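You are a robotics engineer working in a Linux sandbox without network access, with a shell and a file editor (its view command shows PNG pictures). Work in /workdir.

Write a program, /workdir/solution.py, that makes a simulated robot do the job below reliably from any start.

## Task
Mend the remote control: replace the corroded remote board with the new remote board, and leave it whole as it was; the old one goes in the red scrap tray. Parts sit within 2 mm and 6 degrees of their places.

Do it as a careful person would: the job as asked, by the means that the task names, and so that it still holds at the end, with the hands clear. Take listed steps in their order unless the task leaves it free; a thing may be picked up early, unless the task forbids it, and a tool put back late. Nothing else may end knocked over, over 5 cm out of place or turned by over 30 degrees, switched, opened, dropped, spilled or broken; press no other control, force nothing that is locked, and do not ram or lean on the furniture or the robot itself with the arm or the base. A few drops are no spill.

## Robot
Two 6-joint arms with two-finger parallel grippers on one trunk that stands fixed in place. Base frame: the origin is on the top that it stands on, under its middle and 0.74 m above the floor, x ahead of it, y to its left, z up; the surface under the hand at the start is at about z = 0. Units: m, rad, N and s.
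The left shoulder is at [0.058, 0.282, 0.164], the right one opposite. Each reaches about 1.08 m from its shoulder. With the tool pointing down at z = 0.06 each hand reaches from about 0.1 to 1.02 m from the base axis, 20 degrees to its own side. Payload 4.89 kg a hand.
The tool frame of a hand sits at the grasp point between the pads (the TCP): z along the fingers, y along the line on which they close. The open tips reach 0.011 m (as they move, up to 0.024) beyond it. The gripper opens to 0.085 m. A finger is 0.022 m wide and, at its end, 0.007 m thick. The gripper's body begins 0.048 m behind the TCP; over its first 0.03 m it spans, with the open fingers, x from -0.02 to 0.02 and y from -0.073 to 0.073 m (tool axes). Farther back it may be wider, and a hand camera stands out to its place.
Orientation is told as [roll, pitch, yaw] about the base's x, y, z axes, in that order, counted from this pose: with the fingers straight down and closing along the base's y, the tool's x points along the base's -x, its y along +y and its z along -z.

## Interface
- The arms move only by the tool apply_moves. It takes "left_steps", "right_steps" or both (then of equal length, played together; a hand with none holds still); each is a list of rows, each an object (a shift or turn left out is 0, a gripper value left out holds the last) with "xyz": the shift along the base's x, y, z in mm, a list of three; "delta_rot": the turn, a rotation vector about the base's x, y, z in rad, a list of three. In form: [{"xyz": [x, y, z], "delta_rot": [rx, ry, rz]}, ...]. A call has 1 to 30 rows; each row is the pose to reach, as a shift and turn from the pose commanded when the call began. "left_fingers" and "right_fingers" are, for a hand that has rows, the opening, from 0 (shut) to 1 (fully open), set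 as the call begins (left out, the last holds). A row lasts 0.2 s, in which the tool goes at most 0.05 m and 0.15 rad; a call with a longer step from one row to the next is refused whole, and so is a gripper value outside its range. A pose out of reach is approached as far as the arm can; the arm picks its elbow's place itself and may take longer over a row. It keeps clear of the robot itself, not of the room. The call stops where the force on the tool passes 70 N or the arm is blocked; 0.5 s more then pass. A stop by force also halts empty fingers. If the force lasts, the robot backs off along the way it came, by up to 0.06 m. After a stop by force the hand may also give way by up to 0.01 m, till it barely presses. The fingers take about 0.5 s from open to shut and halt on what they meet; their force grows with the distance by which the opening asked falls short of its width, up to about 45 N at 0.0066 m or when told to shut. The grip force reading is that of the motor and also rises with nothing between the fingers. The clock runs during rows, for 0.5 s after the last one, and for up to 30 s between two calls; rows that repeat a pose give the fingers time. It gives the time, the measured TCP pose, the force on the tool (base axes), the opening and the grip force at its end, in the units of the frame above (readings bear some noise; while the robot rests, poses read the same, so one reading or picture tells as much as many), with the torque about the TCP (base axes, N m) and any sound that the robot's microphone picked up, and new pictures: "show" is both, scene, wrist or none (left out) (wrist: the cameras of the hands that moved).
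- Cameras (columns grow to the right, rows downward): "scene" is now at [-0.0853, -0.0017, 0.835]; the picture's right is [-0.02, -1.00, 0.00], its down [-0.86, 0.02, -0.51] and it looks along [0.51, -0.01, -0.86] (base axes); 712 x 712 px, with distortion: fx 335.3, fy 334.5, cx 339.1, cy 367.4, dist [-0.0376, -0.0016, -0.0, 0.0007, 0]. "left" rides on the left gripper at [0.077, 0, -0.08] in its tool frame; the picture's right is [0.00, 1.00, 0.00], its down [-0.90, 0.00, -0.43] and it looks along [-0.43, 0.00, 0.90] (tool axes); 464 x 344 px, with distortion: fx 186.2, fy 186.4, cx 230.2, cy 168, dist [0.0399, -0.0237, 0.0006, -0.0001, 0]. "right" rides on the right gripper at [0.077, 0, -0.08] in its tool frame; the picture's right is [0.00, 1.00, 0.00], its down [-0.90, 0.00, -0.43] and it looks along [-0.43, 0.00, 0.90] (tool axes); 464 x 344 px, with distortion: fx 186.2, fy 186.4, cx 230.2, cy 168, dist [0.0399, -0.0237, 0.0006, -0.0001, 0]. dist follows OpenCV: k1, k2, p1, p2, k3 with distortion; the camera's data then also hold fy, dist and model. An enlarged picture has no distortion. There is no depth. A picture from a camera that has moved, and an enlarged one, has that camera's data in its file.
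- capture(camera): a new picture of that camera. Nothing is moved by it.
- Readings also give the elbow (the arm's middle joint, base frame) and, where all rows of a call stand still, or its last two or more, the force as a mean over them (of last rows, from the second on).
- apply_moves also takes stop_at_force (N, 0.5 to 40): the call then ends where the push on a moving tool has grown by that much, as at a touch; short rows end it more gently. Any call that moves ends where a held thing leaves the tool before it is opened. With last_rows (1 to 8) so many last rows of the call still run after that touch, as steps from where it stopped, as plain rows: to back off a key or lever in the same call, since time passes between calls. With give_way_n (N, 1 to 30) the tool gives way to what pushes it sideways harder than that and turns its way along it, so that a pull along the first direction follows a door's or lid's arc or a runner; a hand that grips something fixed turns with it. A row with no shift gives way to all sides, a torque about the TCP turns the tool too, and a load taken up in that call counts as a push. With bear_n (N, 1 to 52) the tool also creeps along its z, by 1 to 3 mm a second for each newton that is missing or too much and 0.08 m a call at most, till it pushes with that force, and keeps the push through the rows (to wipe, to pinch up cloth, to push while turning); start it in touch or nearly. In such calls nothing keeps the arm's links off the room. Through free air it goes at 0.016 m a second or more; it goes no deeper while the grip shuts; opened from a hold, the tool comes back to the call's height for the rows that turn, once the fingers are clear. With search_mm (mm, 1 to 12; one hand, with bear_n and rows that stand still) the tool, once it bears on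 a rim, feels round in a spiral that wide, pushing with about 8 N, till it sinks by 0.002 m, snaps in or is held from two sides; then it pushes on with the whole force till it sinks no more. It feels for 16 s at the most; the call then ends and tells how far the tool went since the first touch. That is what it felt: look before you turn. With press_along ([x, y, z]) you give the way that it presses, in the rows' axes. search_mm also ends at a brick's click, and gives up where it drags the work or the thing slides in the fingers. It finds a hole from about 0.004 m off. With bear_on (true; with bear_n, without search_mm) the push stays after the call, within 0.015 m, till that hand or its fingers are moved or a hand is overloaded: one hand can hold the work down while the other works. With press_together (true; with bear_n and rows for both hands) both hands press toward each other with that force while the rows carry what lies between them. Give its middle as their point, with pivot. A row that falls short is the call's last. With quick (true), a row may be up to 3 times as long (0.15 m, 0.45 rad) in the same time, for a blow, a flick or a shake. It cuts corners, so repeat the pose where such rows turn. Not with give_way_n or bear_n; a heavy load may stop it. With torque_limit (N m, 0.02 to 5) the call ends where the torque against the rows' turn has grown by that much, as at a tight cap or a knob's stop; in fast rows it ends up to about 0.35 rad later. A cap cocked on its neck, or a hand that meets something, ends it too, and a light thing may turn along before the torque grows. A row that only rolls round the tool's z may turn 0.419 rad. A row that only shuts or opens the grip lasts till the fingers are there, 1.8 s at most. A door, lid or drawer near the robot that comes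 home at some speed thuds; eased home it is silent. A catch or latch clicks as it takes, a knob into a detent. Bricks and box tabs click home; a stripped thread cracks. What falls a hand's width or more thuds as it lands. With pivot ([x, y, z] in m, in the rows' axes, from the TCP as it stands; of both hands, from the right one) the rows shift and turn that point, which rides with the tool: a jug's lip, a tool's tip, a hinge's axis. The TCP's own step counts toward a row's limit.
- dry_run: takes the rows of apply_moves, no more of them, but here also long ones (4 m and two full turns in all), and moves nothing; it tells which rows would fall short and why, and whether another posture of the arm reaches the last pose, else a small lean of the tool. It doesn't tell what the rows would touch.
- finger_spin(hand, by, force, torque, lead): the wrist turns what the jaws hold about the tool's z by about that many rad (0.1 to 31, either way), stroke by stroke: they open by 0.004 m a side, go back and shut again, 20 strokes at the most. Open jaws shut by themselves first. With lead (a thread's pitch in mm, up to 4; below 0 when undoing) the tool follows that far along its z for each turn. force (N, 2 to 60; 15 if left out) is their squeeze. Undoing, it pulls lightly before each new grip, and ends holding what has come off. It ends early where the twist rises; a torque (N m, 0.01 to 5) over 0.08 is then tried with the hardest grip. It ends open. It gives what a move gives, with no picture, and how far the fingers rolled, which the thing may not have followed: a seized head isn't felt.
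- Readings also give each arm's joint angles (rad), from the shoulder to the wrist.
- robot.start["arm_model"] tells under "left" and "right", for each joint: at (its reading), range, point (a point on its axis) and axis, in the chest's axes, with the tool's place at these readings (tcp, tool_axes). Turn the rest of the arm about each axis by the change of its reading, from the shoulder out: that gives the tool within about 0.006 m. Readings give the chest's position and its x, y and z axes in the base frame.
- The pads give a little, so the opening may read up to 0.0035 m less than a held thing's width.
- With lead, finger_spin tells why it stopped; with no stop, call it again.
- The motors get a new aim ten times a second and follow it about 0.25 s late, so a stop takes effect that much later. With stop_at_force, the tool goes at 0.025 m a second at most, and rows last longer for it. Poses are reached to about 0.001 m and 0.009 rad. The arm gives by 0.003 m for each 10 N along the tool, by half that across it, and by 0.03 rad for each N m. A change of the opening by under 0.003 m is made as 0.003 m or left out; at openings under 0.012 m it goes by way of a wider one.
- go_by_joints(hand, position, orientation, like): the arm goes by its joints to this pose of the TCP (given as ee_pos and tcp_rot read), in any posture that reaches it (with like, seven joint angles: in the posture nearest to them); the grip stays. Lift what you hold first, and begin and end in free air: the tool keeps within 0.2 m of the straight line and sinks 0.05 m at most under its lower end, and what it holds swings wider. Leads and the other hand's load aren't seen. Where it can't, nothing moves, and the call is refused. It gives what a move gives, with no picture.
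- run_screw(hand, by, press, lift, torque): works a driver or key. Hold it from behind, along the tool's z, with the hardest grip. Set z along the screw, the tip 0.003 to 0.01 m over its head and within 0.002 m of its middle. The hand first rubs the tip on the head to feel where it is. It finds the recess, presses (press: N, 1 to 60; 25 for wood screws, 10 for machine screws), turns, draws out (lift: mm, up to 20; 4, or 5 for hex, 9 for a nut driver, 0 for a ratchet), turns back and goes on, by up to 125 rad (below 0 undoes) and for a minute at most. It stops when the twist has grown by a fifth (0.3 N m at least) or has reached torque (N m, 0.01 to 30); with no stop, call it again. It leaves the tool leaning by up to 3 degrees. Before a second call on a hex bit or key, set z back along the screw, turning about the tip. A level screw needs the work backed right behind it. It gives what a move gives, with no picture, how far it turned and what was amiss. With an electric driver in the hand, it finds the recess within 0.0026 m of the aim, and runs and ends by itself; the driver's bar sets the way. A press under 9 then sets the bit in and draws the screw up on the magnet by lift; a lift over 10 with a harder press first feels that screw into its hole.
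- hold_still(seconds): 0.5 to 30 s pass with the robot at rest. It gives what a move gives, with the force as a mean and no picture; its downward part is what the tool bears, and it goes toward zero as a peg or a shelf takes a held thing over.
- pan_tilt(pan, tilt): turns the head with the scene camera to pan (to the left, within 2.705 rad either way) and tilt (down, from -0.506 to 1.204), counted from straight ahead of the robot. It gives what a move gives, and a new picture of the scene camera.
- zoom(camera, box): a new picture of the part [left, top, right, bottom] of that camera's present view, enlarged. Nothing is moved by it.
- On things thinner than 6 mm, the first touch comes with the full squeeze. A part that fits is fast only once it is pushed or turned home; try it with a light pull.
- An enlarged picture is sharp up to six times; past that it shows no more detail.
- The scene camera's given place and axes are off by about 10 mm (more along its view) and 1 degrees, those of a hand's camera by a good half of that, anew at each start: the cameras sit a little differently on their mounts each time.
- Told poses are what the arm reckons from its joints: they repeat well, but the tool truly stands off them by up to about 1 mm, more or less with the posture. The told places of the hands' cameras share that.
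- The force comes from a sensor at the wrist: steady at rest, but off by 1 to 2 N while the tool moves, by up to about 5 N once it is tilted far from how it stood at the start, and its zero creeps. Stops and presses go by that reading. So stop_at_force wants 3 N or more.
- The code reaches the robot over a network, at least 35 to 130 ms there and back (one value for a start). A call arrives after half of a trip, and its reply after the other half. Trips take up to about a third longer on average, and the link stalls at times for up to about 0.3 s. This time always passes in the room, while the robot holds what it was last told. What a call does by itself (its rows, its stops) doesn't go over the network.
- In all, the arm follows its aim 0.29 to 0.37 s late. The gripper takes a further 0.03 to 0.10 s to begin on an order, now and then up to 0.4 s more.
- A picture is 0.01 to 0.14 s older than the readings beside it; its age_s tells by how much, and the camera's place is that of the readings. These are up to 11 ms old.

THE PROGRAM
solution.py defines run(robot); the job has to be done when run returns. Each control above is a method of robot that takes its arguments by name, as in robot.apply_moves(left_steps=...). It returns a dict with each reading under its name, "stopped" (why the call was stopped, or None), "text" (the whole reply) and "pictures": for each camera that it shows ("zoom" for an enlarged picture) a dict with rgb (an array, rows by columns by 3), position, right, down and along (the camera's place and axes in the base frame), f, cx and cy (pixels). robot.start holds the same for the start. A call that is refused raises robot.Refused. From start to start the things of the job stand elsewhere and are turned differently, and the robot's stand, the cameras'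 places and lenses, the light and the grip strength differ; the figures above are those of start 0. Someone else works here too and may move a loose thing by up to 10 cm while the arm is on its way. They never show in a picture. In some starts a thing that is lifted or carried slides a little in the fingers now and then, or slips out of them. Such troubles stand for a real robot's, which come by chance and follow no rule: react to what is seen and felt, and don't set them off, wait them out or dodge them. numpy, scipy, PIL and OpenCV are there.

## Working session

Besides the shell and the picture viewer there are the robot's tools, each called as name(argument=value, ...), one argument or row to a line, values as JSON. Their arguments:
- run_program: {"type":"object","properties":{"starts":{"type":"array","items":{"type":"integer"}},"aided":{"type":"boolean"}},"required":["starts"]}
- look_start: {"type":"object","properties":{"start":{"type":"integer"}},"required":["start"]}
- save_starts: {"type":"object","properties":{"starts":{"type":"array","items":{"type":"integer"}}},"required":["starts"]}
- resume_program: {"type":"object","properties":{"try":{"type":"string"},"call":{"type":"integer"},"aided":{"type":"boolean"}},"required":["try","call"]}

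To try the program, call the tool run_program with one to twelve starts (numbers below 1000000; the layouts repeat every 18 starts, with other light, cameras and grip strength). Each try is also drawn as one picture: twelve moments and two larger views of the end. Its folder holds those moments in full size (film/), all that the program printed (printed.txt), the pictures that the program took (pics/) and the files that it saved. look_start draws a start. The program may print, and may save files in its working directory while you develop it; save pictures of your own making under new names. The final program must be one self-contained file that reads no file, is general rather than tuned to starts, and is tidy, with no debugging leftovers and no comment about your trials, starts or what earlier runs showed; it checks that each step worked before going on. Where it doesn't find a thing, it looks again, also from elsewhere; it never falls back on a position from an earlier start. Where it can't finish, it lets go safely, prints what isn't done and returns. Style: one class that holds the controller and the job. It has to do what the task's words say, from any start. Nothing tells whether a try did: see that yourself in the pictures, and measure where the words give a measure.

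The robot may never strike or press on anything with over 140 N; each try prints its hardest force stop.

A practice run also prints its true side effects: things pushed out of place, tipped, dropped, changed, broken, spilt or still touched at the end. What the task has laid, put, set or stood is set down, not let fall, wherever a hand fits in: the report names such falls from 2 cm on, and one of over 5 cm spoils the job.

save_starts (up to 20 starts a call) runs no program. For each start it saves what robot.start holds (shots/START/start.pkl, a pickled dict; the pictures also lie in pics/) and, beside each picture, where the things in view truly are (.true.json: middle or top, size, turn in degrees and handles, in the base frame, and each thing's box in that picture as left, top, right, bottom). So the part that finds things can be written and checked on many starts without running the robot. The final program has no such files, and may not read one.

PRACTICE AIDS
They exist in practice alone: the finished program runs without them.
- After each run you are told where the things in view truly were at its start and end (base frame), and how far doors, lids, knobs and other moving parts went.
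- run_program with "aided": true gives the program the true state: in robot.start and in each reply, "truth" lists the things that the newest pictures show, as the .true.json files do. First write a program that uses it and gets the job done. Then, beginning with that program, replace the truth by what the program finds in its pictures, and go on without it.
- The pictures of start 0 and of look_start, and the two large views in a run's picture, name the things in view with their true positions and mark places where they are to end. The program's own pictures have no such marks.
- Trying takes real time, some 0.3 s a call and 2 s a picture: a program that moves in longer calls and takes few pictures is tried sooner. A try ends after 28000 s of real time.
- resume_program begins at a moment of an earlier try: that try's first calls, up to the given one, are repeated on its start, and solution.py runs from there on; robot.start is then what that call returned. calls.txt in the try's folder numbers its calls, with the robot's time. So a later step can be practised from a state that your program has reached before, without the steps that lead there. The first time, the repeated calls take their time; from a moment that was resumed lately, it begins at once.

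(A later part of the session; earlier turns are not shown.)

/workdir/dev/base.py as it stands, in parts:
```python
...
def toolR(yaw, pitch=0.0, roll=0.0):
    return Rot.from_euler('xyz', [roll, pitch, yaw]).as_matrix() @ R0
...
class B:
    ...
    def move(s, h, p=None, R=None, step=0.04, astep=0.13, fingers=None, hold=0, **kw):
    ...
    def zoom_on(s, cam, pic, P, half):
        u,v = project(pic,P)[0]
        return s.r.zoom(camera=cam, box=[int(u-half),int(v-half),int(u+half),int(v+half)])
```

run_program(
  starts=[1],
  aided=true,
)

```text
start 1: the program ran to its end; ended at 10 s after 10 calls; force stops 0; side effects: none; picture: runs/003_start1/film.png
truly, at the start (base frame, m): remote body middle [0.338, 0.059, 0.02], turned -130.0 degrees; new remote board middle [0.386, -0.205, 0.016], turned -98.0 degrees; rubber keypad middle [0.351, 0.075, 0.032], turned -130.0 degrees; face plate middle [0.351, 0.075, 0.026], turned -130.0 degrees; red scrap tray top [0.381, 0.22, 0.011], turned 82.0 degrees; remote control leaflet middle [0.625, 0.015, 0.133], turned -90.0 degrees; scrap tray middle [0.381, 0.22, 0.016], turned -98.0 degrees; job board middle [0.341, 0.014, 0.008], turned -98.0 degrees
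truly, at the end (base frame, m): remote body middle [0.338, 0.059, 0.02], turned -130.0 degrees; new remote board middle [0.386, -0.205, 0.016], turned -98.0 degrees; rubber keypad middle [0.351, 0.075, 0.032], turned -130.0 degrees; face plate middle [0.351, 0.075, 0.026], turned -130.0 degrees; red scrap tray top [0.381, 0.22, 0.011], turned 82.0 degrees; job board middle [0.341, 0.014, 0.008], turned -98.0 degrees; scrap tray middle [0.381, 0.22, 0.016], turned -98.0 degrees; remote control leaflet middle [0.625, 0.015, 0.133], turned -90.0 degrees
01]
left_gripper_width: 0.0852
left_grip_force: 0.1
left_joint angles: [-0.002, -0.164, 0.0, 1.798, 1.632, 1.571, -0.002]
left_elbow: [-0.0092, 0.4129, 0.5831]
right_ee_pos: [0.3377, 0.0588, 0.0696]
right_tcp_rot: [-0.003, 0.002, -0.698]
right_force: [-0.5, 0.2, 0.4]
right_moment: [-0.03, -0.1, 0.02]
right_gripper_width: 0.0852
right_grip_force: 0.1
right_joint angles: [0.801, 0.333, 0.0, 1.941, 2.271, 1.569, 1.497]
right_elbow: [0.152, -0.315, 0.5661]
right joints allow a turn about the tool's z of: [1.571, -4.538]
chest position: [0.0, -0.0, 0.1639]
chest axes: [[1.0, 0.0, 0.0], [0.0, 1.0, 0.0], [0.0, 0.0, 1.0]]
head pan, tilt: [0.056, 1.121]
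{'position': array([0.2786, 0.1081, 0.1508]), 'right': array([ 0.6411,  0.7675, -0.0015]), 'down': array([ 0.6934, -0.5783,  0.4298]), 'along': array([ 0.329 , -0.2767, -0.9029]), 'f': 292.2, 'cx': 232.2, 'cy': 201.6, 'age_s': 0.127, 'rgb': (348, 464, 3)}
time_s: 7.8
left_ee_pos: [0.482, 0.287, 0.317]
left_tcp_rot: [0.0, 0.0, 0.002]
left_force: [0.1, 0.5, 0.3]
left_moment: [-0.08, 0.01, 0.0]
left_gripper_width: 0.0852
left_grip_force: 0.0
left_joint angles: [-0.002, -0.164, 0.0, 1.796, 1.632, 1.571, -0.002]
left_elbow: [-0.0092, 0.4129, 0.5831]
right_ee_pos: [0.3377, 0.0588, 0.0697]
right_tcp_rot: [0.0, 0.002, 0.871]
right_force: [-0.5, -0.4, -0.3]
right_moment: [0.07, -0.08, -0.01]
right_gripper_width: 0.0852
right_grip_force: 0.1
right_joint angles: [0.801, 0.332, 0.0, 1.943, 2.274, 1.571, -0.07]
right_elbow: [0.1511, -0.3158, 0.566]
right joints allow a turn about the tool's z of: [3.142, -2.967]
chest position: [0.0, -0.0, 0.1639]
chest axes: [[1.0, 0.0, 0.0], [0.0, 1.0, 0.0], [0.0, 0.0, 1.0]]
head pan, tilt: [0.056, 1.121]
time_s: 10.1
left_ee_pos: [0.482, 0.2869, 0.317]
left_tcp_rot: [0.0, 0.0, 0.002]
left_force: [0.2, 0.1, 0.3]
left_moment: [-0.02, 0.02, -0.01]
left_gripper_width: 0.0852
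left_grip_force: 0.1
left_joint angles: [-0.002, -0.164, 0.0, 1.798, 1.632, 1.571, -0.002]
left_elbow: [-0.0092, 0.4129, 0.5831]
right_ee_pos: [0.366, -0.2054, 0.0898]
right_tcp_rot: [0.007, -0.003, -0.004]
right_force: [-0.8, 0.3, 0.1]
right_moment: [-0.05, -0.11, -0.02]
right_gripper_width: 0.0852
right_grip_force: 0.1
right_joint angles: [0.241, -0.119, 0.0, 2.396, 2.281, 1.566, 0.244]
right_elbow: [0.009, -0.4249, 0.5861]
right joints allow a turn about the tool's z of: [2.793, -3.316]
chest position: [0.0, -0.0, 0.1639]
chest axes: [[1.0, -0.0001, 0.0], [0.0001, 1.0, 0.0], [0.0, 0.0, 1.0]]
head pan, tilt: [0.056, 1.121]
```

```bash
cd /workdir && ls -R runs/003_start1 && cat runs/003_start1/calls.txt && head -12 runs/003_start1/printed.txt
```

```text
runs/003_start1:
calls.txt
film
film.png
pics
printed.txt
solution.py

runs/003_start1/film:
00_0s.png
01_0s.png
02_4s.png
03_4s.png
04_4s.png
05_8s.png
06_8s.png
07_10s.png
08_10s.png
09_10s.png
10_10s.png
11_10s.png

runs/003_start1/pics:
000_left.json
000_left.png
000_right.json
000_right.png
000_scene.json
000_scene.png
001_zoom.json
001_zoom.png
002_zoom.json
002_zoom.png
003_zoom.json
003_zoom.png
005_right.json
005_right.png
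005_scene.json
005_scene.png
006_zoom.json
006_zoom.png
007_right.json
007_right.png
007_scene.json
007_scene.png
008_zoom.json
008_zoom.png
009_right.json
009_right.png
009_scene.json
009_scene.png
010_zoom.json
010_zoom.png
1 0.1 s zoom
2 0.3 s zoom
3 0.4 s zoom
4 2.7 s apply_moves
5 4.2 s apply_moves
6 4.4 s zoom
7 7.8 s apply_moves
8 7.9 s zoom
9 10.1 s apply_moves
10 10.2 s zoom
3.89 times; it has an f, cx and cy of its own
{'position': array([-0.0918,  0.0039,  0.8293]), 'right': array([ 0.0563, -0.9984,  0.    ]), 'down': array([-0.899 , -0.0507, -0.435 ]), 'along': array([ 0.4343,  0.0245, -0.9004]), 'f': 1387.3, 'cx': 313.1, 'cy': 867.8, 'age_s': 0.136, 'rgb': (712, 712, 3)}
time_s: 4.2
left_ee_pos: [0.482, 0.287, 0.317]
left_tcp_rot: [0.0, 0.0, 0.002]
left_force: [0.0, 0.3, 0.2]
left_moment: [-0.04, 0.0, -0.01]
left_gripper_width: 0.0852
left_grip_force: 0.1
left_joint angles: [-0.002, -0.164, 0.0, 1.798, 1.632, 1.571, -0.002]
left_elbow: [-0.0092, 0.4129, 0.5831]
right_ee_pos: [0.3377, 0.0588, 0.0696]
```

View /workdir/runs/003_start1/pics/001_zoom.png

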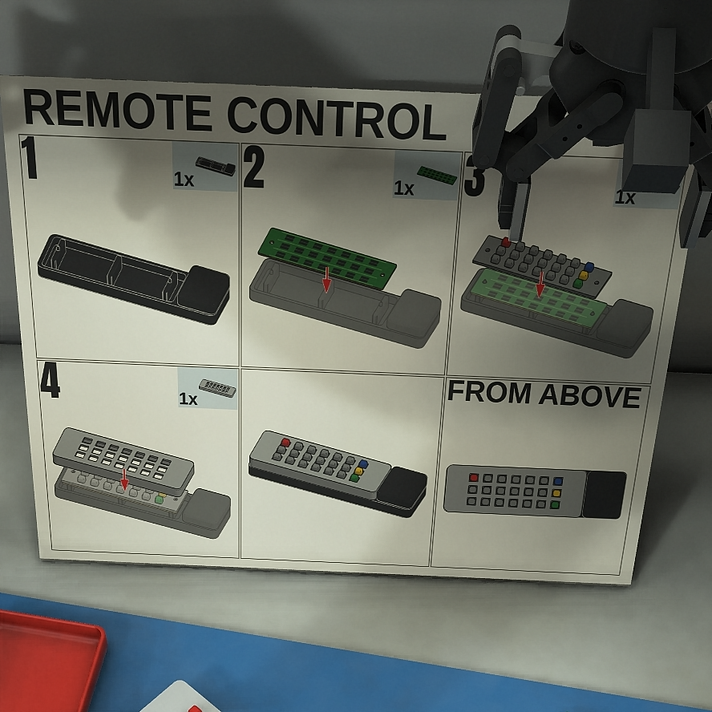

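```bash
cd /workdir && cat > dev/sheet.py <<'EOF'
import sys
from PIL import Image, ImageDraw
def sheet(files, out, cols=2, scale=1.0, label=True):
    ims=[Image.open(f).convert('RGB') for f in files]
    ims=[i.resize((int(i.width*scale),int(i.height*scale)),Image.LANCZOS) for i in ims]
    w=max(i.width for i in ims); h=max(i.height for i in ims)
    W=Image.new('RGB',(w*min(cols,len(ims)),h*((len(ims)+cols-1)//cols)))
    for k,i in enumerate(ims):
        if label: ImageDraw.Draw(i).text((3,3),'/'.join(files[k].split('/')[-3:]),fill=(255,255,0))
        W.paste(i,((k%cols)*w,(k//cols)*h))
    W.save(out)
if __name__=='__main__':
    sheet(sys.argv[4:], sys.argv[1], int(sys.argv[2]), float(sys.argv[3]))
EOF
P=runs/003_start1/pics; python3 dev/sheet.py pics/a.png 2 1 $P/002_zoom.png $P/003_zoom.png; python3 dev/sheet.py pics/b.png 2 1.5 $P/005_right.png $P/006_zoom.png $P/007_right.png $P/008_zoom.png $P/009_right.png $P/010_zoom.png
```

```text
(no output)
```

View /workdir/pics/a.png

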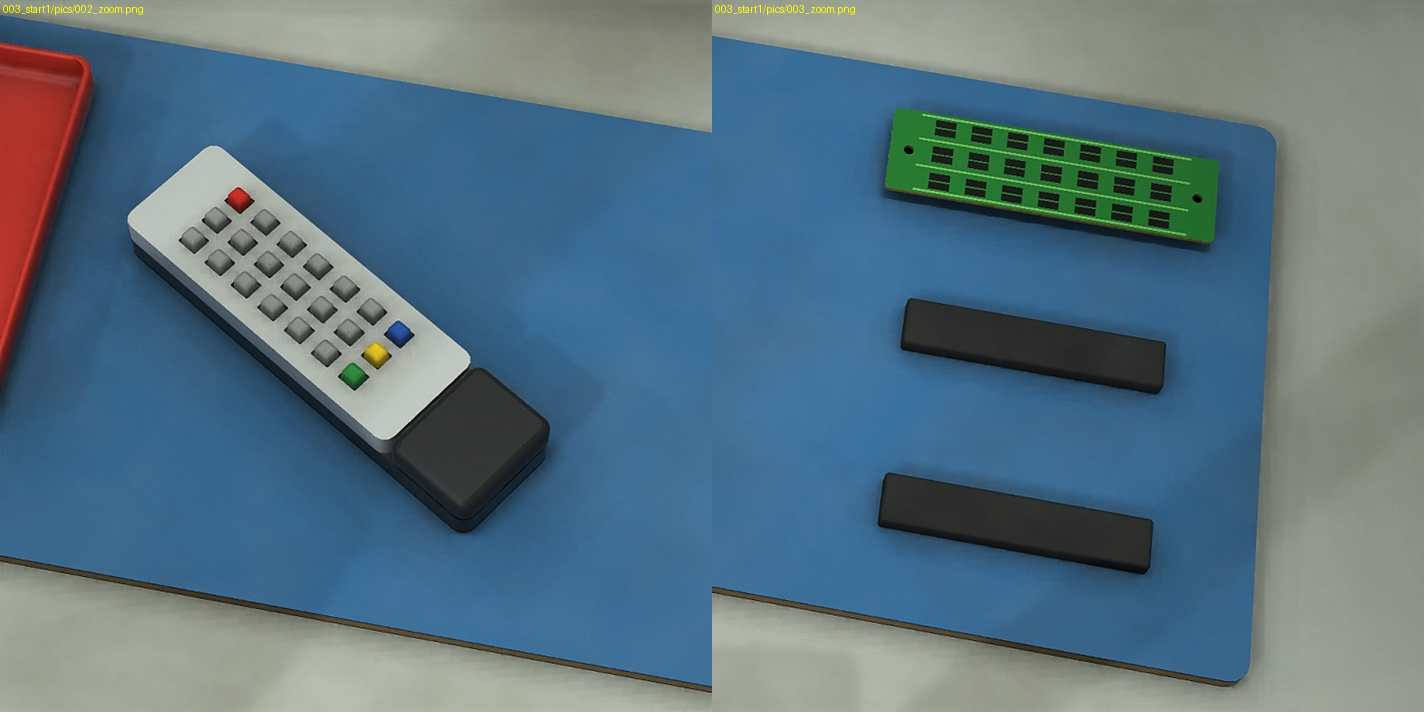

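View /workdir/pics/b.png

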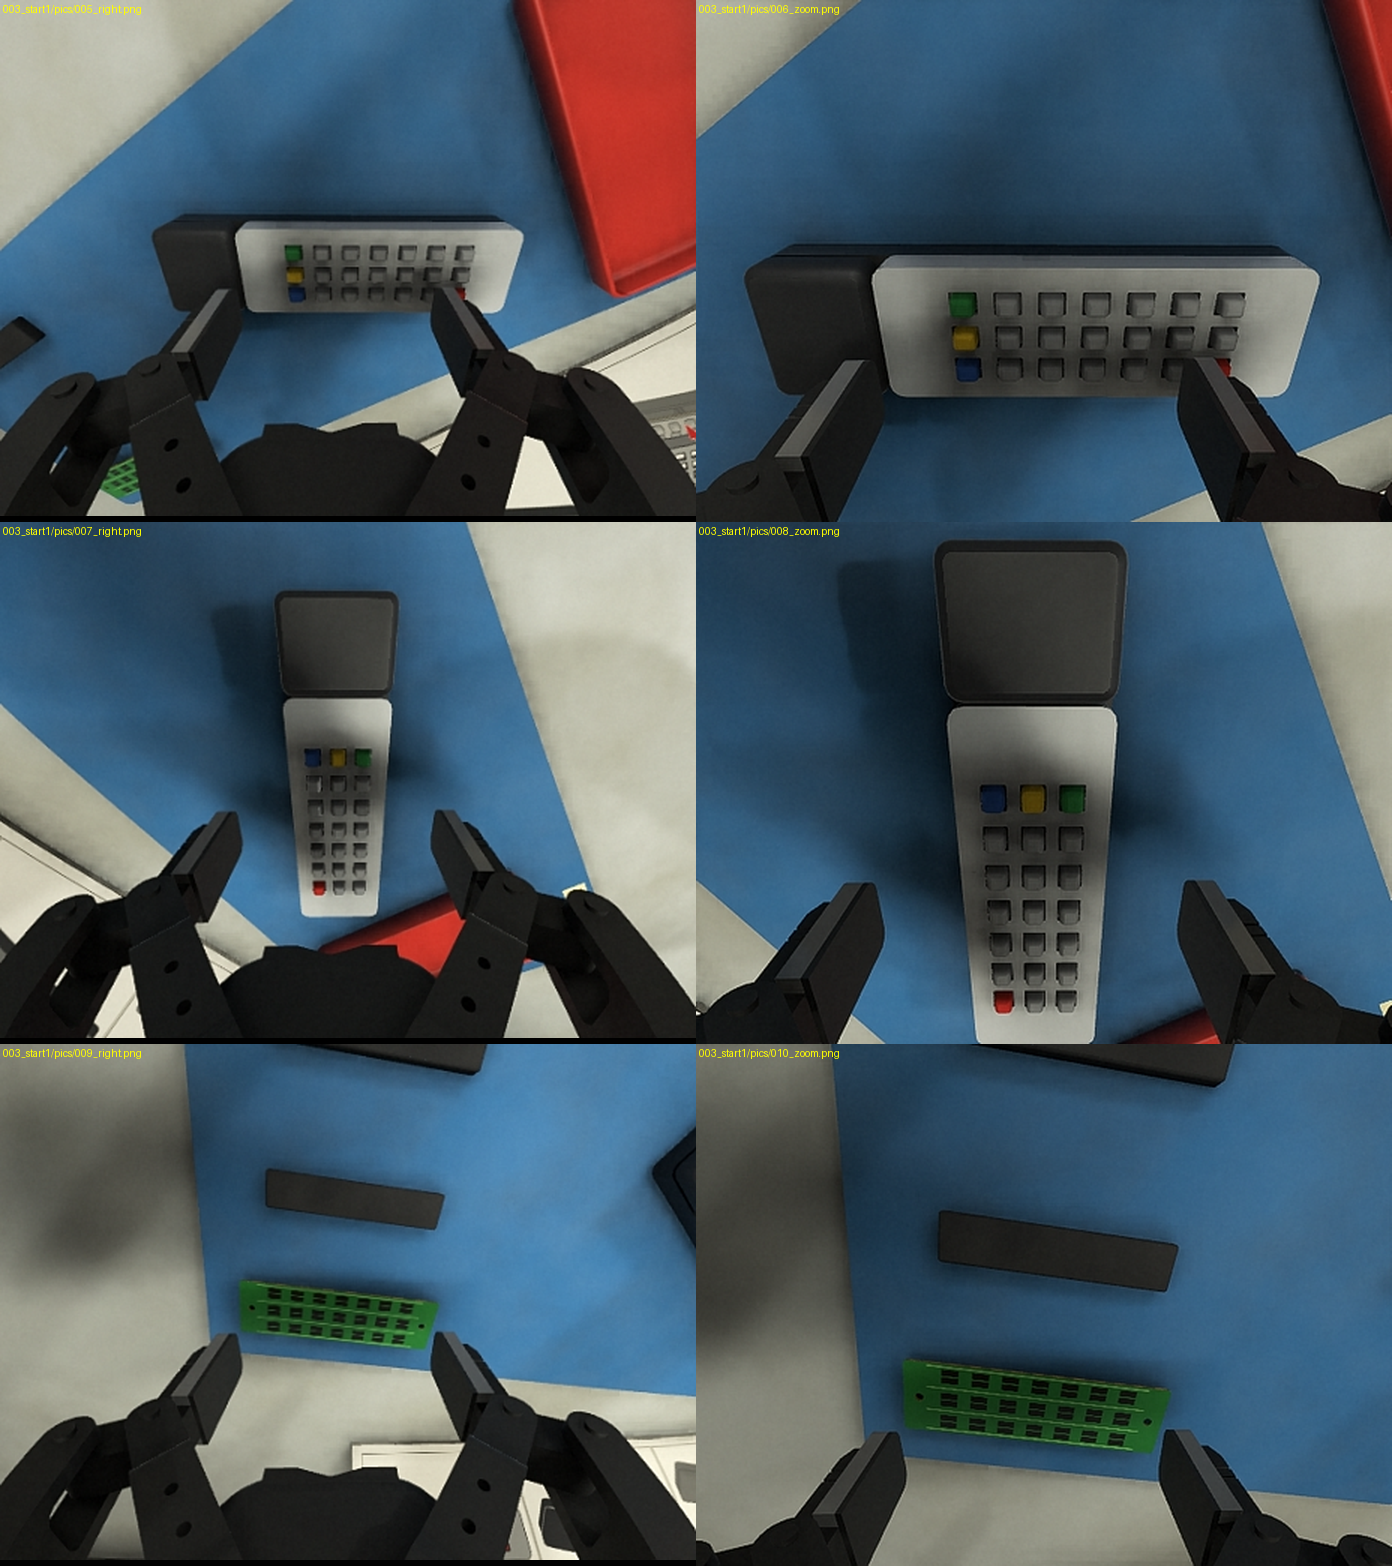

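```bash
cd /workdir && cat > dev/e2.py <<'EOF'
def brief(r,h='right'):
    print(round(r['time_s'],1), r[h+'_ee_pos'], r[h+'_tcp_rot'], 'F',r[h+'_force'],'M',r[h+'_moment'],'w', r[h+'_gripper_width'], r[h+'_grip_force'], r['stopped'], [l for l in r['text'].split('\n') if not any(l.startswith(k) for k in ('time_s','left_','right_','chest','head','right j','left j'))])
def run(robot):
    b = B(robot)
    T = {t['name']:t for t in robot.start['truth']}
    sc = robot.start['pictures']['scene']
    c = np.array(T['face plate']['centre']); yaw=np.radians(T['remote body']['yaw'])
    L = np.array(T['remote control leaflet']['centre'])
    # leaflet from close
    r=b.move('right', [0.40, 0.05, 0.30], toolR(0))
    r=b.move('right', [0.45, 0.09, 0.26], toolR(0,-0.5), show='wrist')
    pic=r['pictures']['right']
    for dy,dz in ((0.14,0.035),(0.0,0.035),(-0.14,0.035),(0.14,-0.06)):
        b.zoom_on('right', pic, L+[dz*0.7,dy,dz], 55)
    r=b.move('right', [c[0], c[1], 0.2], toolR(yaw+np.pi/2))
    # side view
    ax=np.array([np.cos(yaw),np.sin(yaw),0]); n=np.array([-np.sin(yaw),np.cos(yaw),0])
    r=b.move('right', c+n*0.03+[0,0,0.05], toolR(yaw+np.pi/2,-0.5), show='wrist'); pic=r['pictures']['right']
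    b.zoom_on('right', pic, c, 70); b.zoom_on('right', pic, c+ax*0.06, 50)
    r=b.move('right', c+[0,0,0.06], toolR(yaw+np.pi), fingers=0.8); brief(r)
    r=b.move('right', [c[0],c[1],0.043], step=0.01, show='wrist'); brief(r)
    r=b.move('right', fingers=0.5, hold=4, show='wrist'); brief(r)
    r=b.move('right', [c[0],c[1],0.046], step=0.001, stop_at_force=20); brief(r)
    r=b.move('right', [c[0],c[1],0.06], step=0.002, stop_at_force=20, show='both'); brief(r); print(r['truth'])
    b.zoom_on('scene', sc, c, 55)
EOF
cat dev/base.py dev/e2.py > solution.py
```

```text
(no output)
```

run_program(
  starts=[1],
  aided=true,
)

```text
start 1: the program ran to its end; ended at 19 s after 16 calls; force stops 0; side effects: rc face is still touched; picture: runs/004_start1/film.png
truly, at the start (base frame, m): remote body middle [0.338, 0.059, 0.02], turned -130.0 degrees; new remote board middle [0.386, -0.205, 0.016], turned -98.0 degrees; rubber keypad middle [0.351, 0.075, 0.032], turned -130.0 degrees; face plate middle [0.351, 0.075, 0.026], turned -130.0 degrees; red scrap tray top [0.381, 0.22, 0.011], turned 82.0 degrees; remote control leaflet middle [0.625, 0.015, 0.133], turned -90.0 degrees; scrap tray middle [0.381, 0.22, 0.016], turned -98.0 degrees; job board middle [0.341, 0.014, 0.008], turned -98.0 degrees
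truly, at the end (base frame, m): remote body middle [0.338, 0.059, 0.037], turned -130.0 degrees; new remote board middle [0.386, -0.205, 0.016], turned -98.0 degrees; rubber keypad middle [0.351, 0.074, 0.048], turned -130.0 degrees; face plate middle [0.351, 0.074, 0.043], turned -130.0 degrees; red scrap tray top [0.381, 0.22, 0.011], turned 82.0 degrees; job board middle [0.341, 0.014, 0.008], turned -98.0 degrees; scrap tray middle [0.381, 0.22, 0.016], turned -98.0 degrees; remote control leaflet middle [0.625, 0.015, 0.133], turned -90.0 degrees
11.4 [0.3514, 0.0749, 0.0863] [0.0, -0.002, 0.867] F [-0.1, -0.3, -0.2] M [0.03, -0.03, -0.02] w 0.068 0.1 None []
13.2 [0.351, 0.0746, 0.0432] [0.0, 0.0, 0.866] F [-0.3, 0.2, 0.7] M [-0.04, -0.04, 0.01] w 0.068 0.0 None []
15.1 [0.3511, 0.0745, 0.0434] [0.002, -0.002, 0.874] F [-0.2, 0.4, 1.0] M [-0.06, -0.04, 0.0] w 0.05 28.1 None []
16.7 [0.351, 0.0747, 0.0455] [0.0, -0.002, 0.874] F [-1.0, 0.3, -1.1] M [-0.04, -0.15, -0.03] w 0.05 28.2 None []
18.8 [0.3513, 0.0748, 0.0604] [0.0, -0.002, 0.874] F [-0.2, -0.2, -1.8] M [0.02, -0.05, -0.01] w 0.05 27.3 None []
[{'name': 'remote body', 'centre': [0.338, 0.059, 0.037], 'size': [0.185, 0.05, 0.026], 'yaw': -130.0, 'tilt': 0, 'foot_top_z': [0.024, 0.051]}, {'name': 'new remote board', 'centre': [0.386, -0.205, 0.016], 'size': [0.13, 0.038, 0.002], 'yaw': -98.0, 'tilt': 0, 'foot_top_z': [0.015, 0.017]}, {'name': 'rubber keypad', 'centre': [0.351, 0.074, 0.048], 'size': [0.13, 0.038, 0.01], 'yaw': -130.0, 'tilt': 0, 'foot_top_z': [0.043, 0.054]}, {'name': 'face plate', 'centre': [0.351, 0.074, 0.043], 'size': [0.143, 0.05, 0.012], 'yaw': -130.0, 'tilt': 0, 'foot_top_z': [0.037, 0.049]}, {'name': 'red scrap tray', 'top': [0.381, 0.22, 0.011], 'size': [0.078, 0.162], 'yaw': 82.0},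 {'name': 'job board', 'centre': [0.341, 0.014, 0.008], 'size': [0.6, 0.24, 0.015], 'yaw': -98.0, 'tilt': 0, 'foot_top_z': [0.0, 0.015]}, {'name': 'scrap tray', 'centre': [0.381, 0.22, 0.016], 'size': [0.085, 0.17, 0.018], 'yaw': -98.0, 'tilt': 0, 'foot_top_z': [0.007, 0.025]}, {'name': 'remote control leaflet', 'centre': [0.625, 0.015, 0.133], 'size': [0.42, 0.193, 0.265], 'yaw': -90.0, 'tilt': 0, 'foot_top_z': [0.0, 0.265]}]
```

```bash
cd /workdir && P=runs/004_start1/pics; ls $P/*.png; python3 dev/sheet.py pics/b.png 3 1.4 $P/00[3-9]_zoom.png $P/01*_zoom.png $P/013_right.png $P/015_right.png
```

```text
runs/004_start1/pics/000_left.png
runs/004_start1/pics/000_right.png
runs/004_start1/pics/000_scene.png
runs/004_start1/pics/002_right.png
runs/004_start1/pics/003_zoom.png
runs/004_start1/pics/004_zoom.png
runs/004_start1/pics/005_zoom.png
runs/004_start1/pics/006_zoom.png
runs/004_start1/pics/009_right.png
runs/004_start1/pics/010_zoom.png
runs/004_start1/pics/011_zoom.png
runs/004_start1/pics/014_right.png
runs/004_start1/pics/015_right.png
runs/004_start1/pics/018_right.png
runs/004_start1/pics/018_scene.png
runs/004_start1/pics/019_zoom.pngTraceback (most recent call last):
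  File "/workdir/dev/sheet.py", line 13, in <module>
    sheet(sys.argv[4:], sys.argv[1], int(sys.argv[2]), float(sys.argv[3]))
    ~~~~~^^^^^^^^^^^^^^^^^^^^^^^^^^^^^^^^^^^^^^^^^^^^^^^^^^^^^^^^^^^^^^^^^
  File "/workdir/dev/sheet.py", line 4, in sheet
    ims=[Image.open(f).convert('RGB') for f in files]
         ~~~~~~~~~~^^^
    fp = builtins.open(filename, "rb")
FileNotFoundError: [Errno 2] No such file or directory: 'runs/004_start1/pics/013_right.png'
```

View /workdir/pics/b.png

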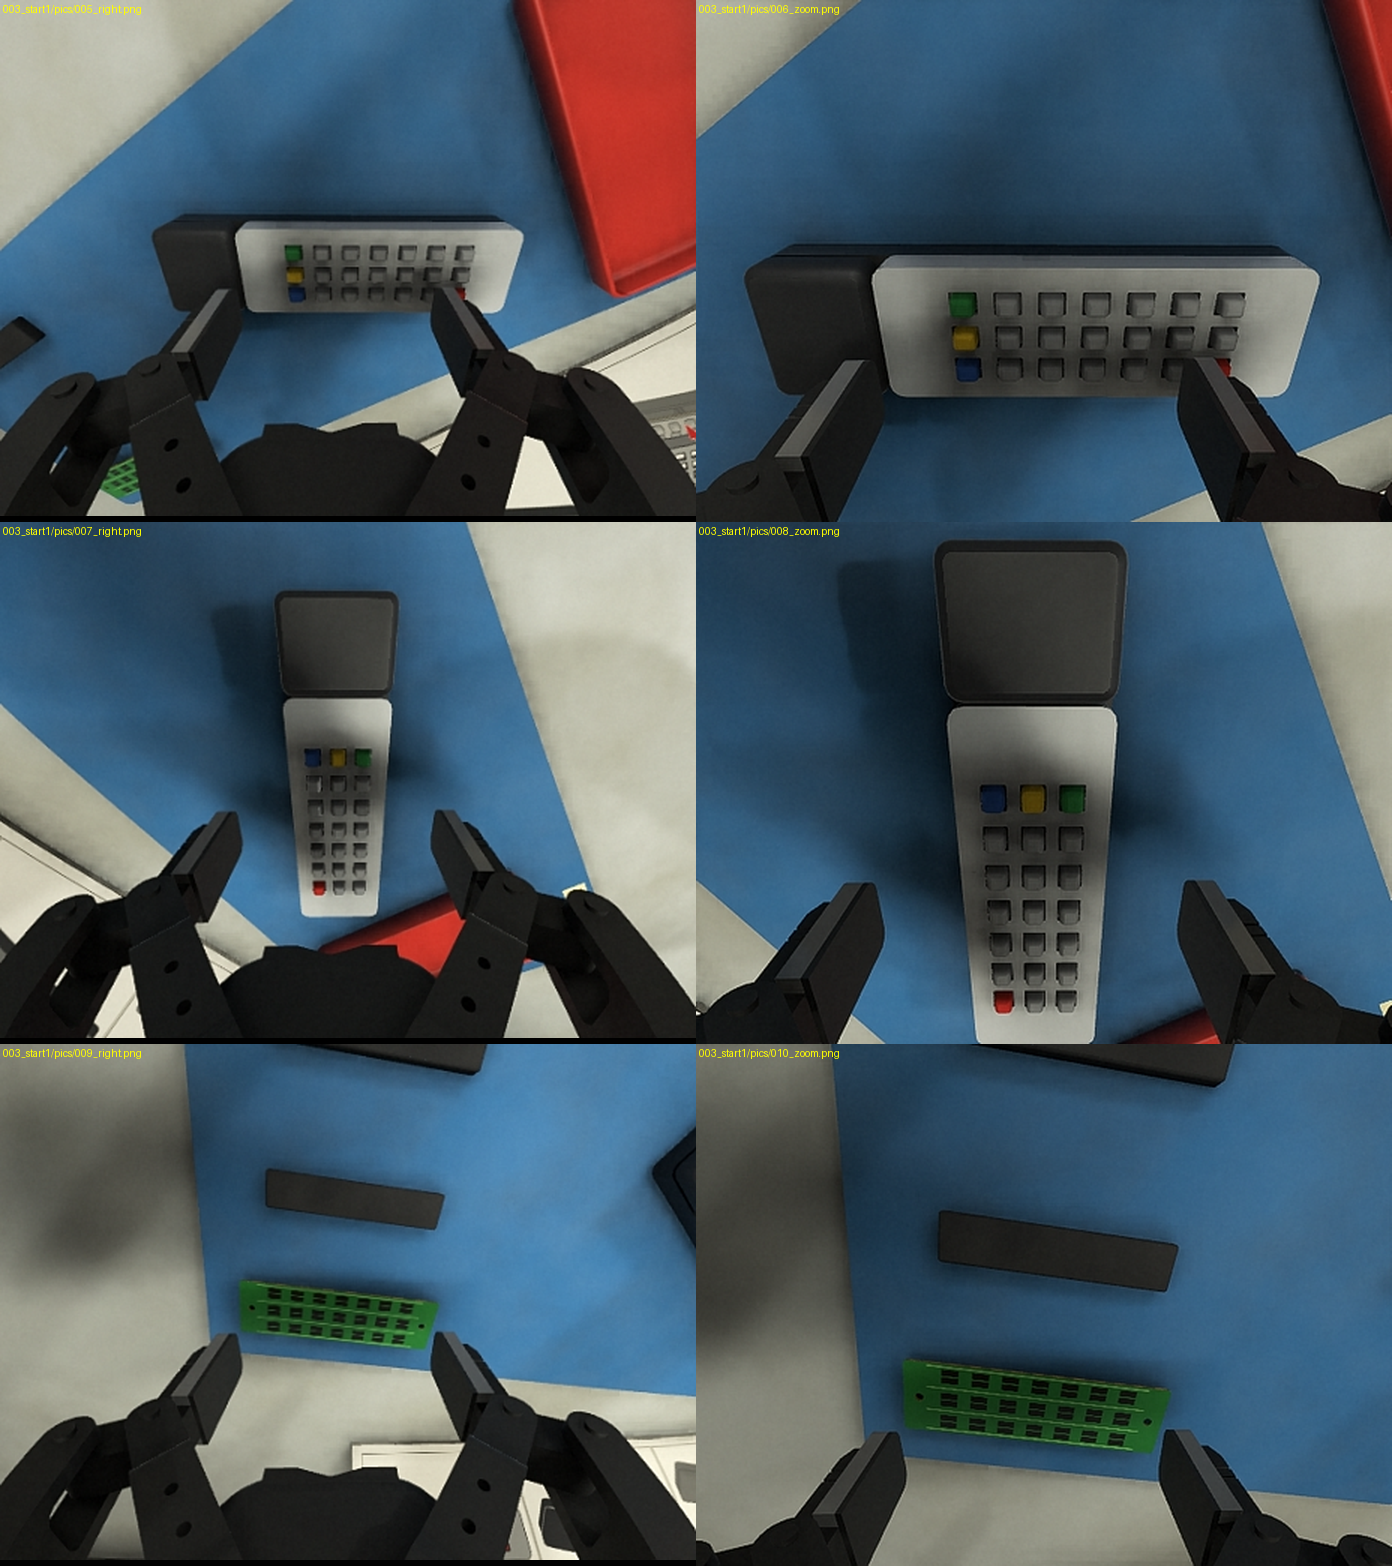

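```bash
cd /workdir && P=runs/004_start1/pics; python3 dev/sheet.py pics/b.png 3 1.3 $P/00[3-9]_zoom.png $P/01*_zoom.png $P/014_right.png $P/015_right.png
```

```text
(no output)
```

View /workdir/pics/b.png

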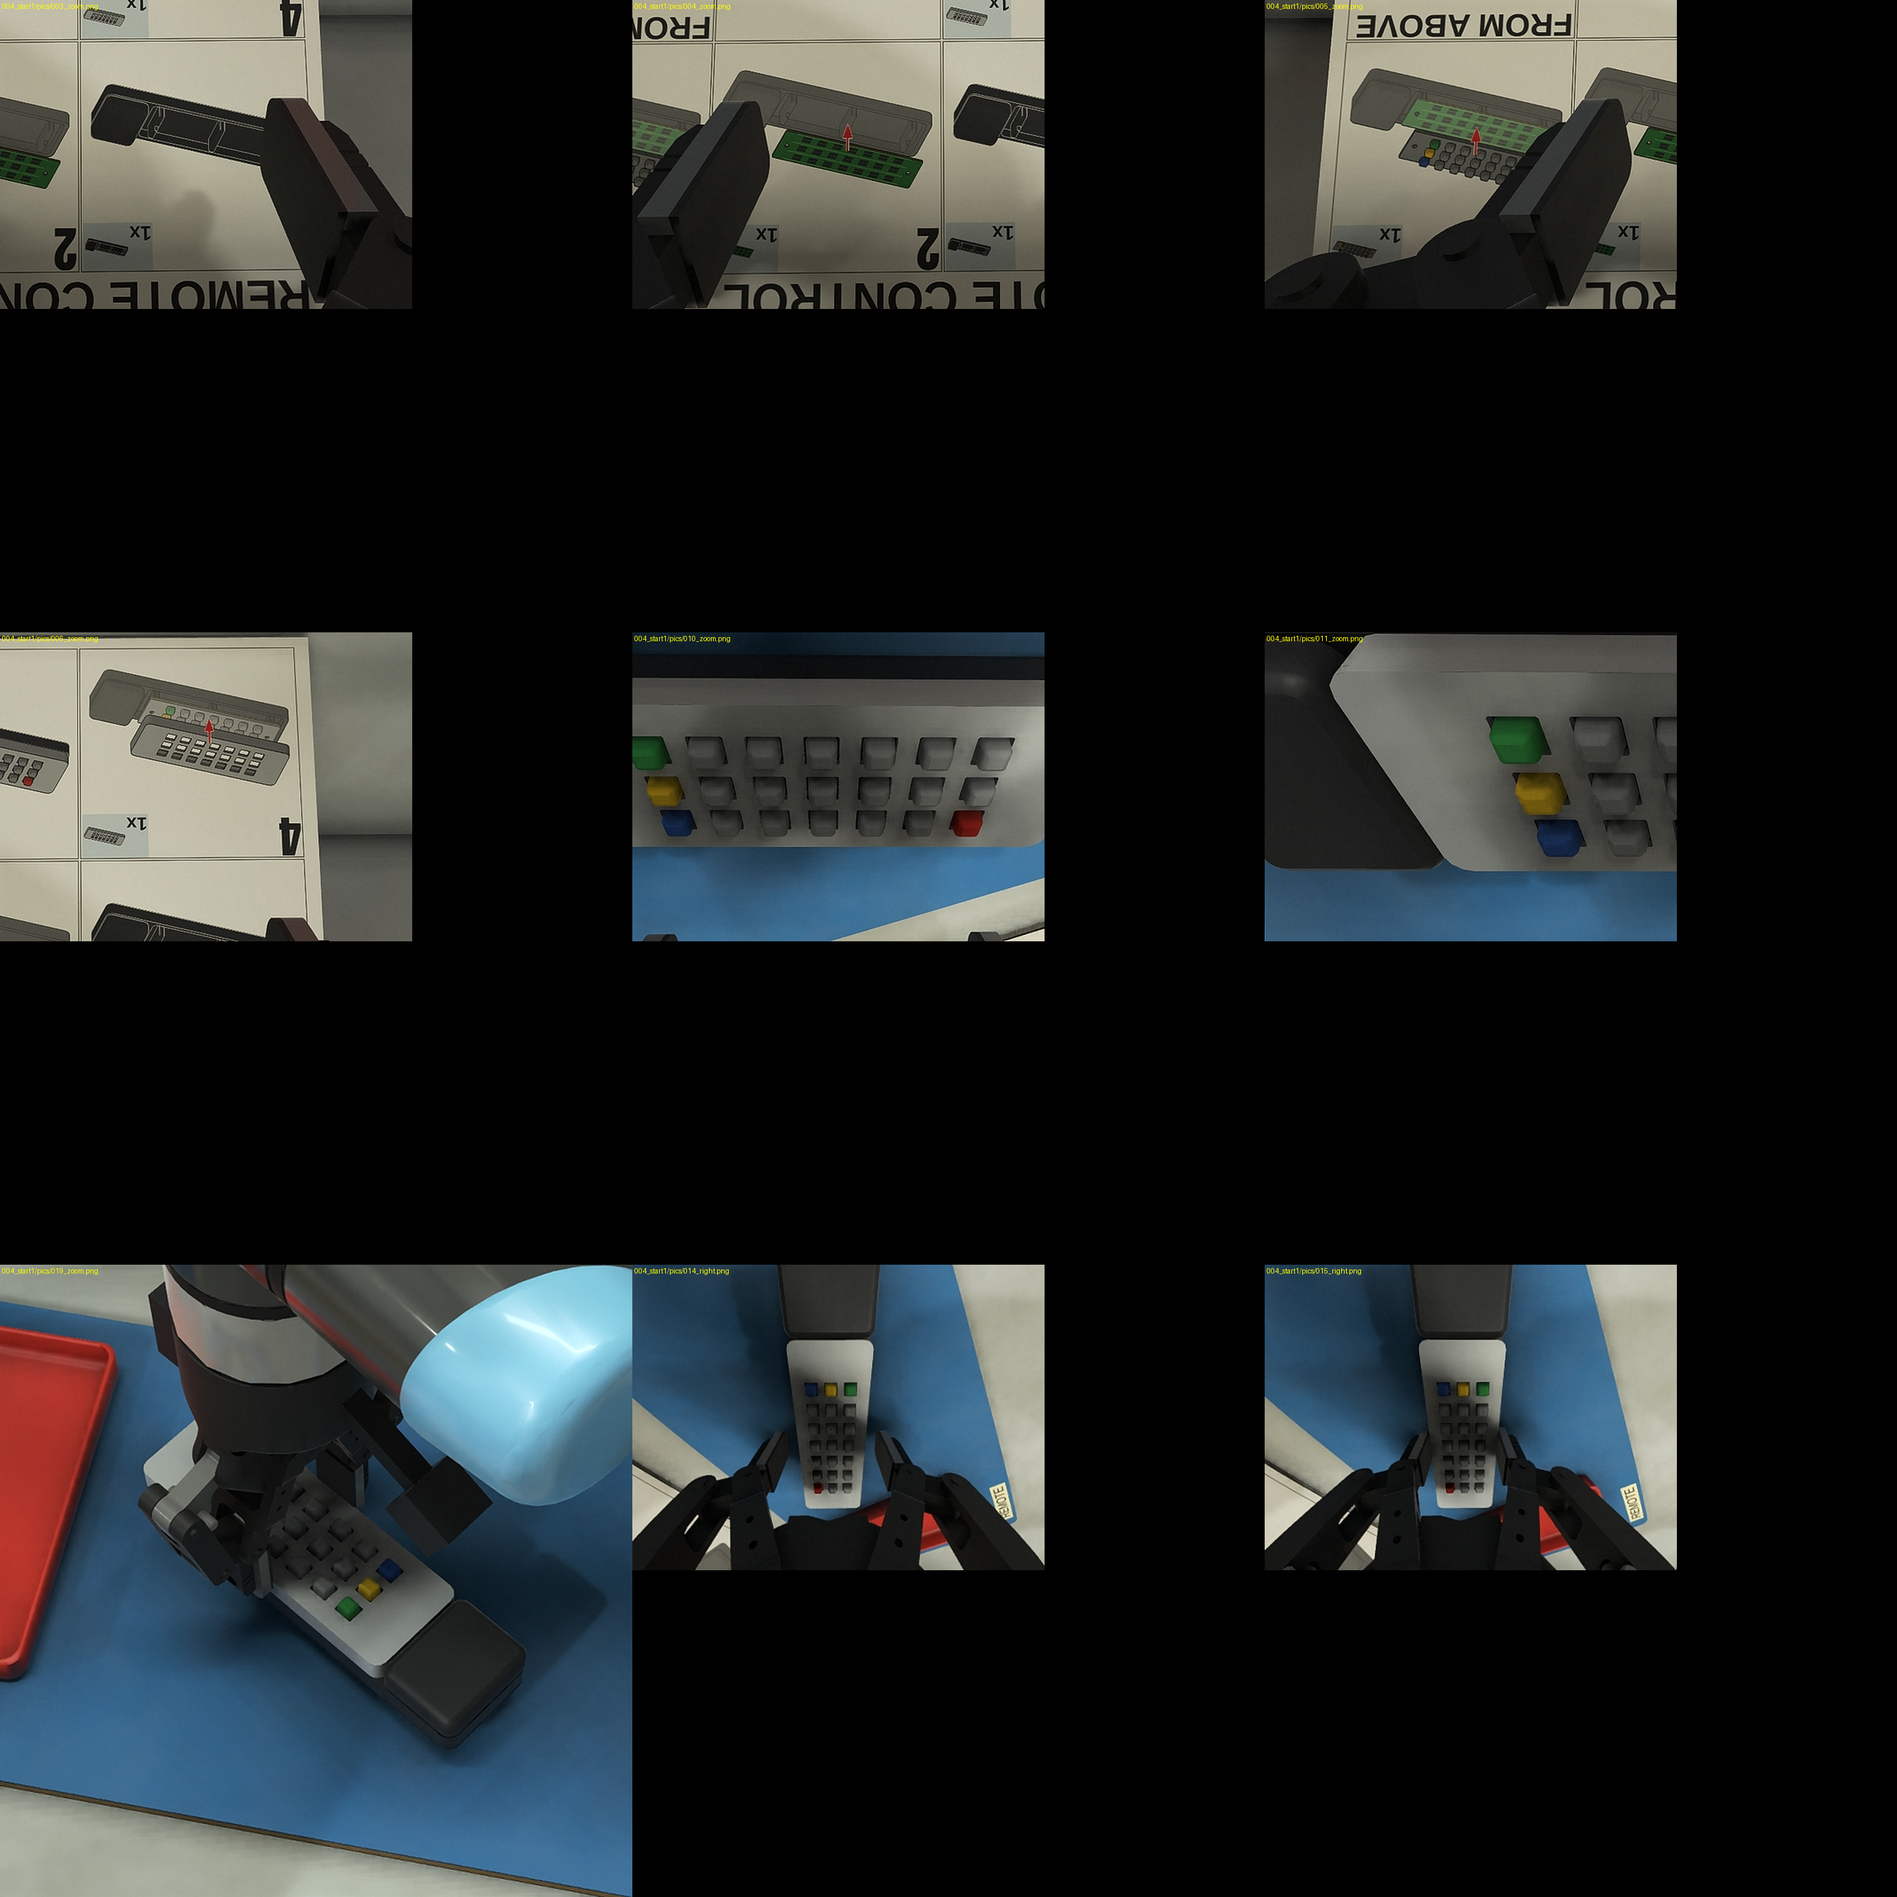

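```bash
cd /workdir && cat >> dev/base.py <<'EOF'
def brief(r,h='right',tag=''):
    print(tag, round(r['time_s'],1), h[0], r[h+'_ee_pos'], r[h+'_tcp_rot'], 'F',r[h+'_force'],'M',r[h+'_moment'],'w', r[h+'_gripper_width'], r[h+'_grip_force'], r['stopped'] or '', [l for l in r['text'].split('\n') if not any(l.startswith(k) for k in ('time_s','left_','right_','chest','head','right j','left j'))] or '')
def tr(r):
    print('   ', '; '.join(f"{t['name']} {t['centre']} {t['yaw']} t{t['tilt']} {t['foot_top_z']}" for t in r['truth'] if t['name'] in ('remote body','face plate','rubber keypad','new remote board','corroded remote board')))
EOF
cat > dev/e3.py <<'EOF'
def run(robot):
    b = B(robot)
    T = {t['name']:t for t in robot.start['truth']}
    sc = robot.start['pictures']['scene']
    c = np.array(T['face plate']['centre']); yaw=np.radians(T['remote body']['yaw'])
    cb = np.array(T['remote body']['centre'])
    ax=np.array([np.cos(yaw),np.sin(yaw),0]); n=np.array([-np.sin(yaw),np.cos(yaw),0])
    g = cb+ax*0.072
    t=0.4
    Rr = toolR(yaw+np.pi, t); print(Rr[:,2], ax)
    if Rr[:,2]@ax>0: Rr = toolR(yaw+np.pi,-t)
    tip=np.array([g[0],g[1],0.016]); p=tip-Rr[:,2]*0.0215
    r=b.move('right', p+[0,0,0.12], Rr, fingers=0.8); brief(r)
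    r=b.move('right', p, Rr, step=0.02); brief(r)
    r=b.move('right', fingers=0.0, hold=3); brief(r)
    r=b.move('left', c+[0,0,0.12], toolR(yaw), fingers=0.8); brief(r,'left')
    r=b.move('left', [c[0],c[1],0.045], step=0.02, show='both'); brief(r,'left'); tr(r)
    r=b.move('left', fingers=0.0, hold=3); brief(r,'left')
    for z in (0.047,0.049,0.051,0.053,0.055,0.058,0.062):
        r=b.move('left', [c[0],c[1],z], step=0.001, show='wrist'); brief(r,'left'); brief(r); tr(r)
    r=b.move('left', [c[0],c[1],0.12], step=0.02, show='both'); brief(r,'left'); tr(r)
EOF
cat dev/base.py dev/e3.py > solution.py
```

```text
(no output)
```

run_program(
  starts=[1],
  aided=true,
)

```text
start 1: the program ran to its end; ended at 25 s after 14 calls; force stops 0; side effects: rc body is still touched; rc face is still touched; picture: runs/005_start1/film.png
truly, at the start (base frame, m): remote body middle [0.338, 0.059, 0.02], turned -130.0 degrees; new remote board middle [0.386, -0.205, 0.016], turned -98.0 degrees; rubber keypad middle [0.351, 0.075, 0.032], turned -130.0 degrees; face plate middle [0.351, 0.075, 0.026], turned -130.0 degrees; red scrap tray top [0.381, 0.22, 0.011], turned 82.0 degrees; remote control leaflet middle [0.625, 0.015, 0.133], turned -90.0 degrees; scrap tray middle [0.381, 0.22, 0.016], turned -98.0 degrees; job board middle [0.341, 0.014, 0.008], turned -98.0 degrees
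truly, at the end (base frame, m): remote body middle [0.338, 0.059, 0.02], turned -130.0 degrees; new remote board middle [0.386, -0.205, 0.016], turned -98.0 degrees; rubber keypad middle [0.351, 0.075, 0.032], turned -130.0 degrees; face plate middle [0.351, 0.075, 0.1], turned -130.0 degrees; red scrap tray top [0.381, 0.22, 0.011], turned 82.0 degrees; job board middle [0.341, 0.014, 0.008], turned -98.0 degrees; scrap tray middle [0.381, 0.22, 0.016], turned -98.0 degrees; remote control leaflet middle [0.625, 0.015, 0.133], turned -90.0 degrees

    remote body [0.338, 0.059, 0.02] -130.0 t0 [0.007, 0.034]; new remote board [0.386, -0.205, 0.016] -98.0 t0 [0.015, 0.017]; rubber keypad [0.351, 0.075, 0.032] -130.0 t0 [0.027, 0.037]; face plate [0.352, 0.075, 0.032] -130.0 t0 [0.026, 0.037]
 19.3 l [0.3512, 0.0751, 0.0531] [-0.002, -0.002, -2.271] F [0.1, 0.5, -1.0] M [-0.06, 0.01, 0.0] w 0.05 28.6  
 19.3 r [0.286, -0.003, 0.0361] [0.002, -0.4, 0.873] F [-0.7, 0.7, -0.2] M [-0.09, -0.09, -0.05] w 0.05 28.4  
    remote body [0.338, 0.059, 0.02] -130.0 t0 [0.007, 0.034]; new remote board [0.386, -0.205, 0.016] -98.0 t0 [0.015, 0.017]; rubber keypad [0.351, 0.075, 0.032] -130.0 t0 [0.027, 0.037]; face plate [0.351, 0.075, 0.034] -130.0 t0 [0.028, 0.04]
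 20.7 l [0.3515, 0.075, 0.0549] [-0.002, -0.002, -2.271] F [-0.2, 0.1, -1.2] M [-0.03, -0.03, -0.01] w 0.05 28.5  
 20.7 r [0.286, -0.003, 0.0361] [0.002, -0.4, 0.873] F [-0.8, 0.2, -0.2] M [-0.04, -0.11, -0.03] w 0.05 28.7  
    remote body [0.339, 0.059, 0.02] -130.0 t0 [0.007, 0.034]; new remote board [0.386, -0.205, 0.016] -98.0 t0 [0.015, 0.017]; rubber keypad [0.351, 0.075, 0.032] -130.0 t0 [0.027, 0.037]; face plate [0.351, 0.075, 0.036] -130.0 t0 [0.03, 0.042]
 22.3 l [0.3515, 0.075, 0.0578] [-0.002, -0.002, -2.271] F [0.0, -0.2, -1.0] M [0.02, -0.01, -0.01] w 0.05 28.8  
 22.3 r [0.2861, -0.003, 0.0361] [0.002, -0.4, 0.873] F [-0.8, 0.5, -0.2] M [-0.05, -0.12, -0.06] w 0.05 28.4  
    remote body [0.339, 0.059, 0.02] -130.0 t0 [0.007, 0.034]; new remote board [0.386, -0.205, 0.016] -98.0 t0 [0.015, 0.017]; rubber keypad [0.351, 0.075, 0.032] -130.0 t0 [0.027, 0.037]; face plate [0.352, 0.075, 0.039] -130.0 t0 [0.033, 0.045]
 23.8 l [0.3513, 0.075, 0.0618] [-0.002, -0.002, -2.271] F [-0.4, 0.6, 0.0] M [-0.09, -0.06, -0.02] w 0.05 28.4  
 23.8 r [0.2861, -0.003, 0.0361] [0.002, -0.4, 0.873] F [-0.8, 0.4, -0.2] M [-0.06, -0.1, -0.04] w 0.05 28.4  
    remote body [0.339, 0.059, 0.02] -130.0 t0 [0.007, 0.034]; new remote board [0.386, -0.205, 0.016] -98.0 t0 [0.015, 0.017]; rubber keypad [0.351, 0.075, 0.032] -130.0 t0 [0.027, 0.037]; face plate [0.351, 0.075, 0.043] -130.0 t0 [0.037, 0.048]
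 25.2 l [0.3511, 0.0752, 0.1197] [-0.002, -0.002, -2.271] F [0.5, 0.0, -1.0] M [0.01, 0.06, -0.01] w 0.05 28.4  
    remote body [0.338, 0.059, 0.02] -130.0 t0 [0.007, 0.034]; new remote board [0.386, -0.205, 0.016] -98.0 t0 [0.015, 0.017]; rubber keypad [0.351, 0.075, 0.032] -130.0 t0 [0.027, 0.037]; face plate [0.351, 0.075, 0.101] -130.0 t0 [0.095, 0.106]
```

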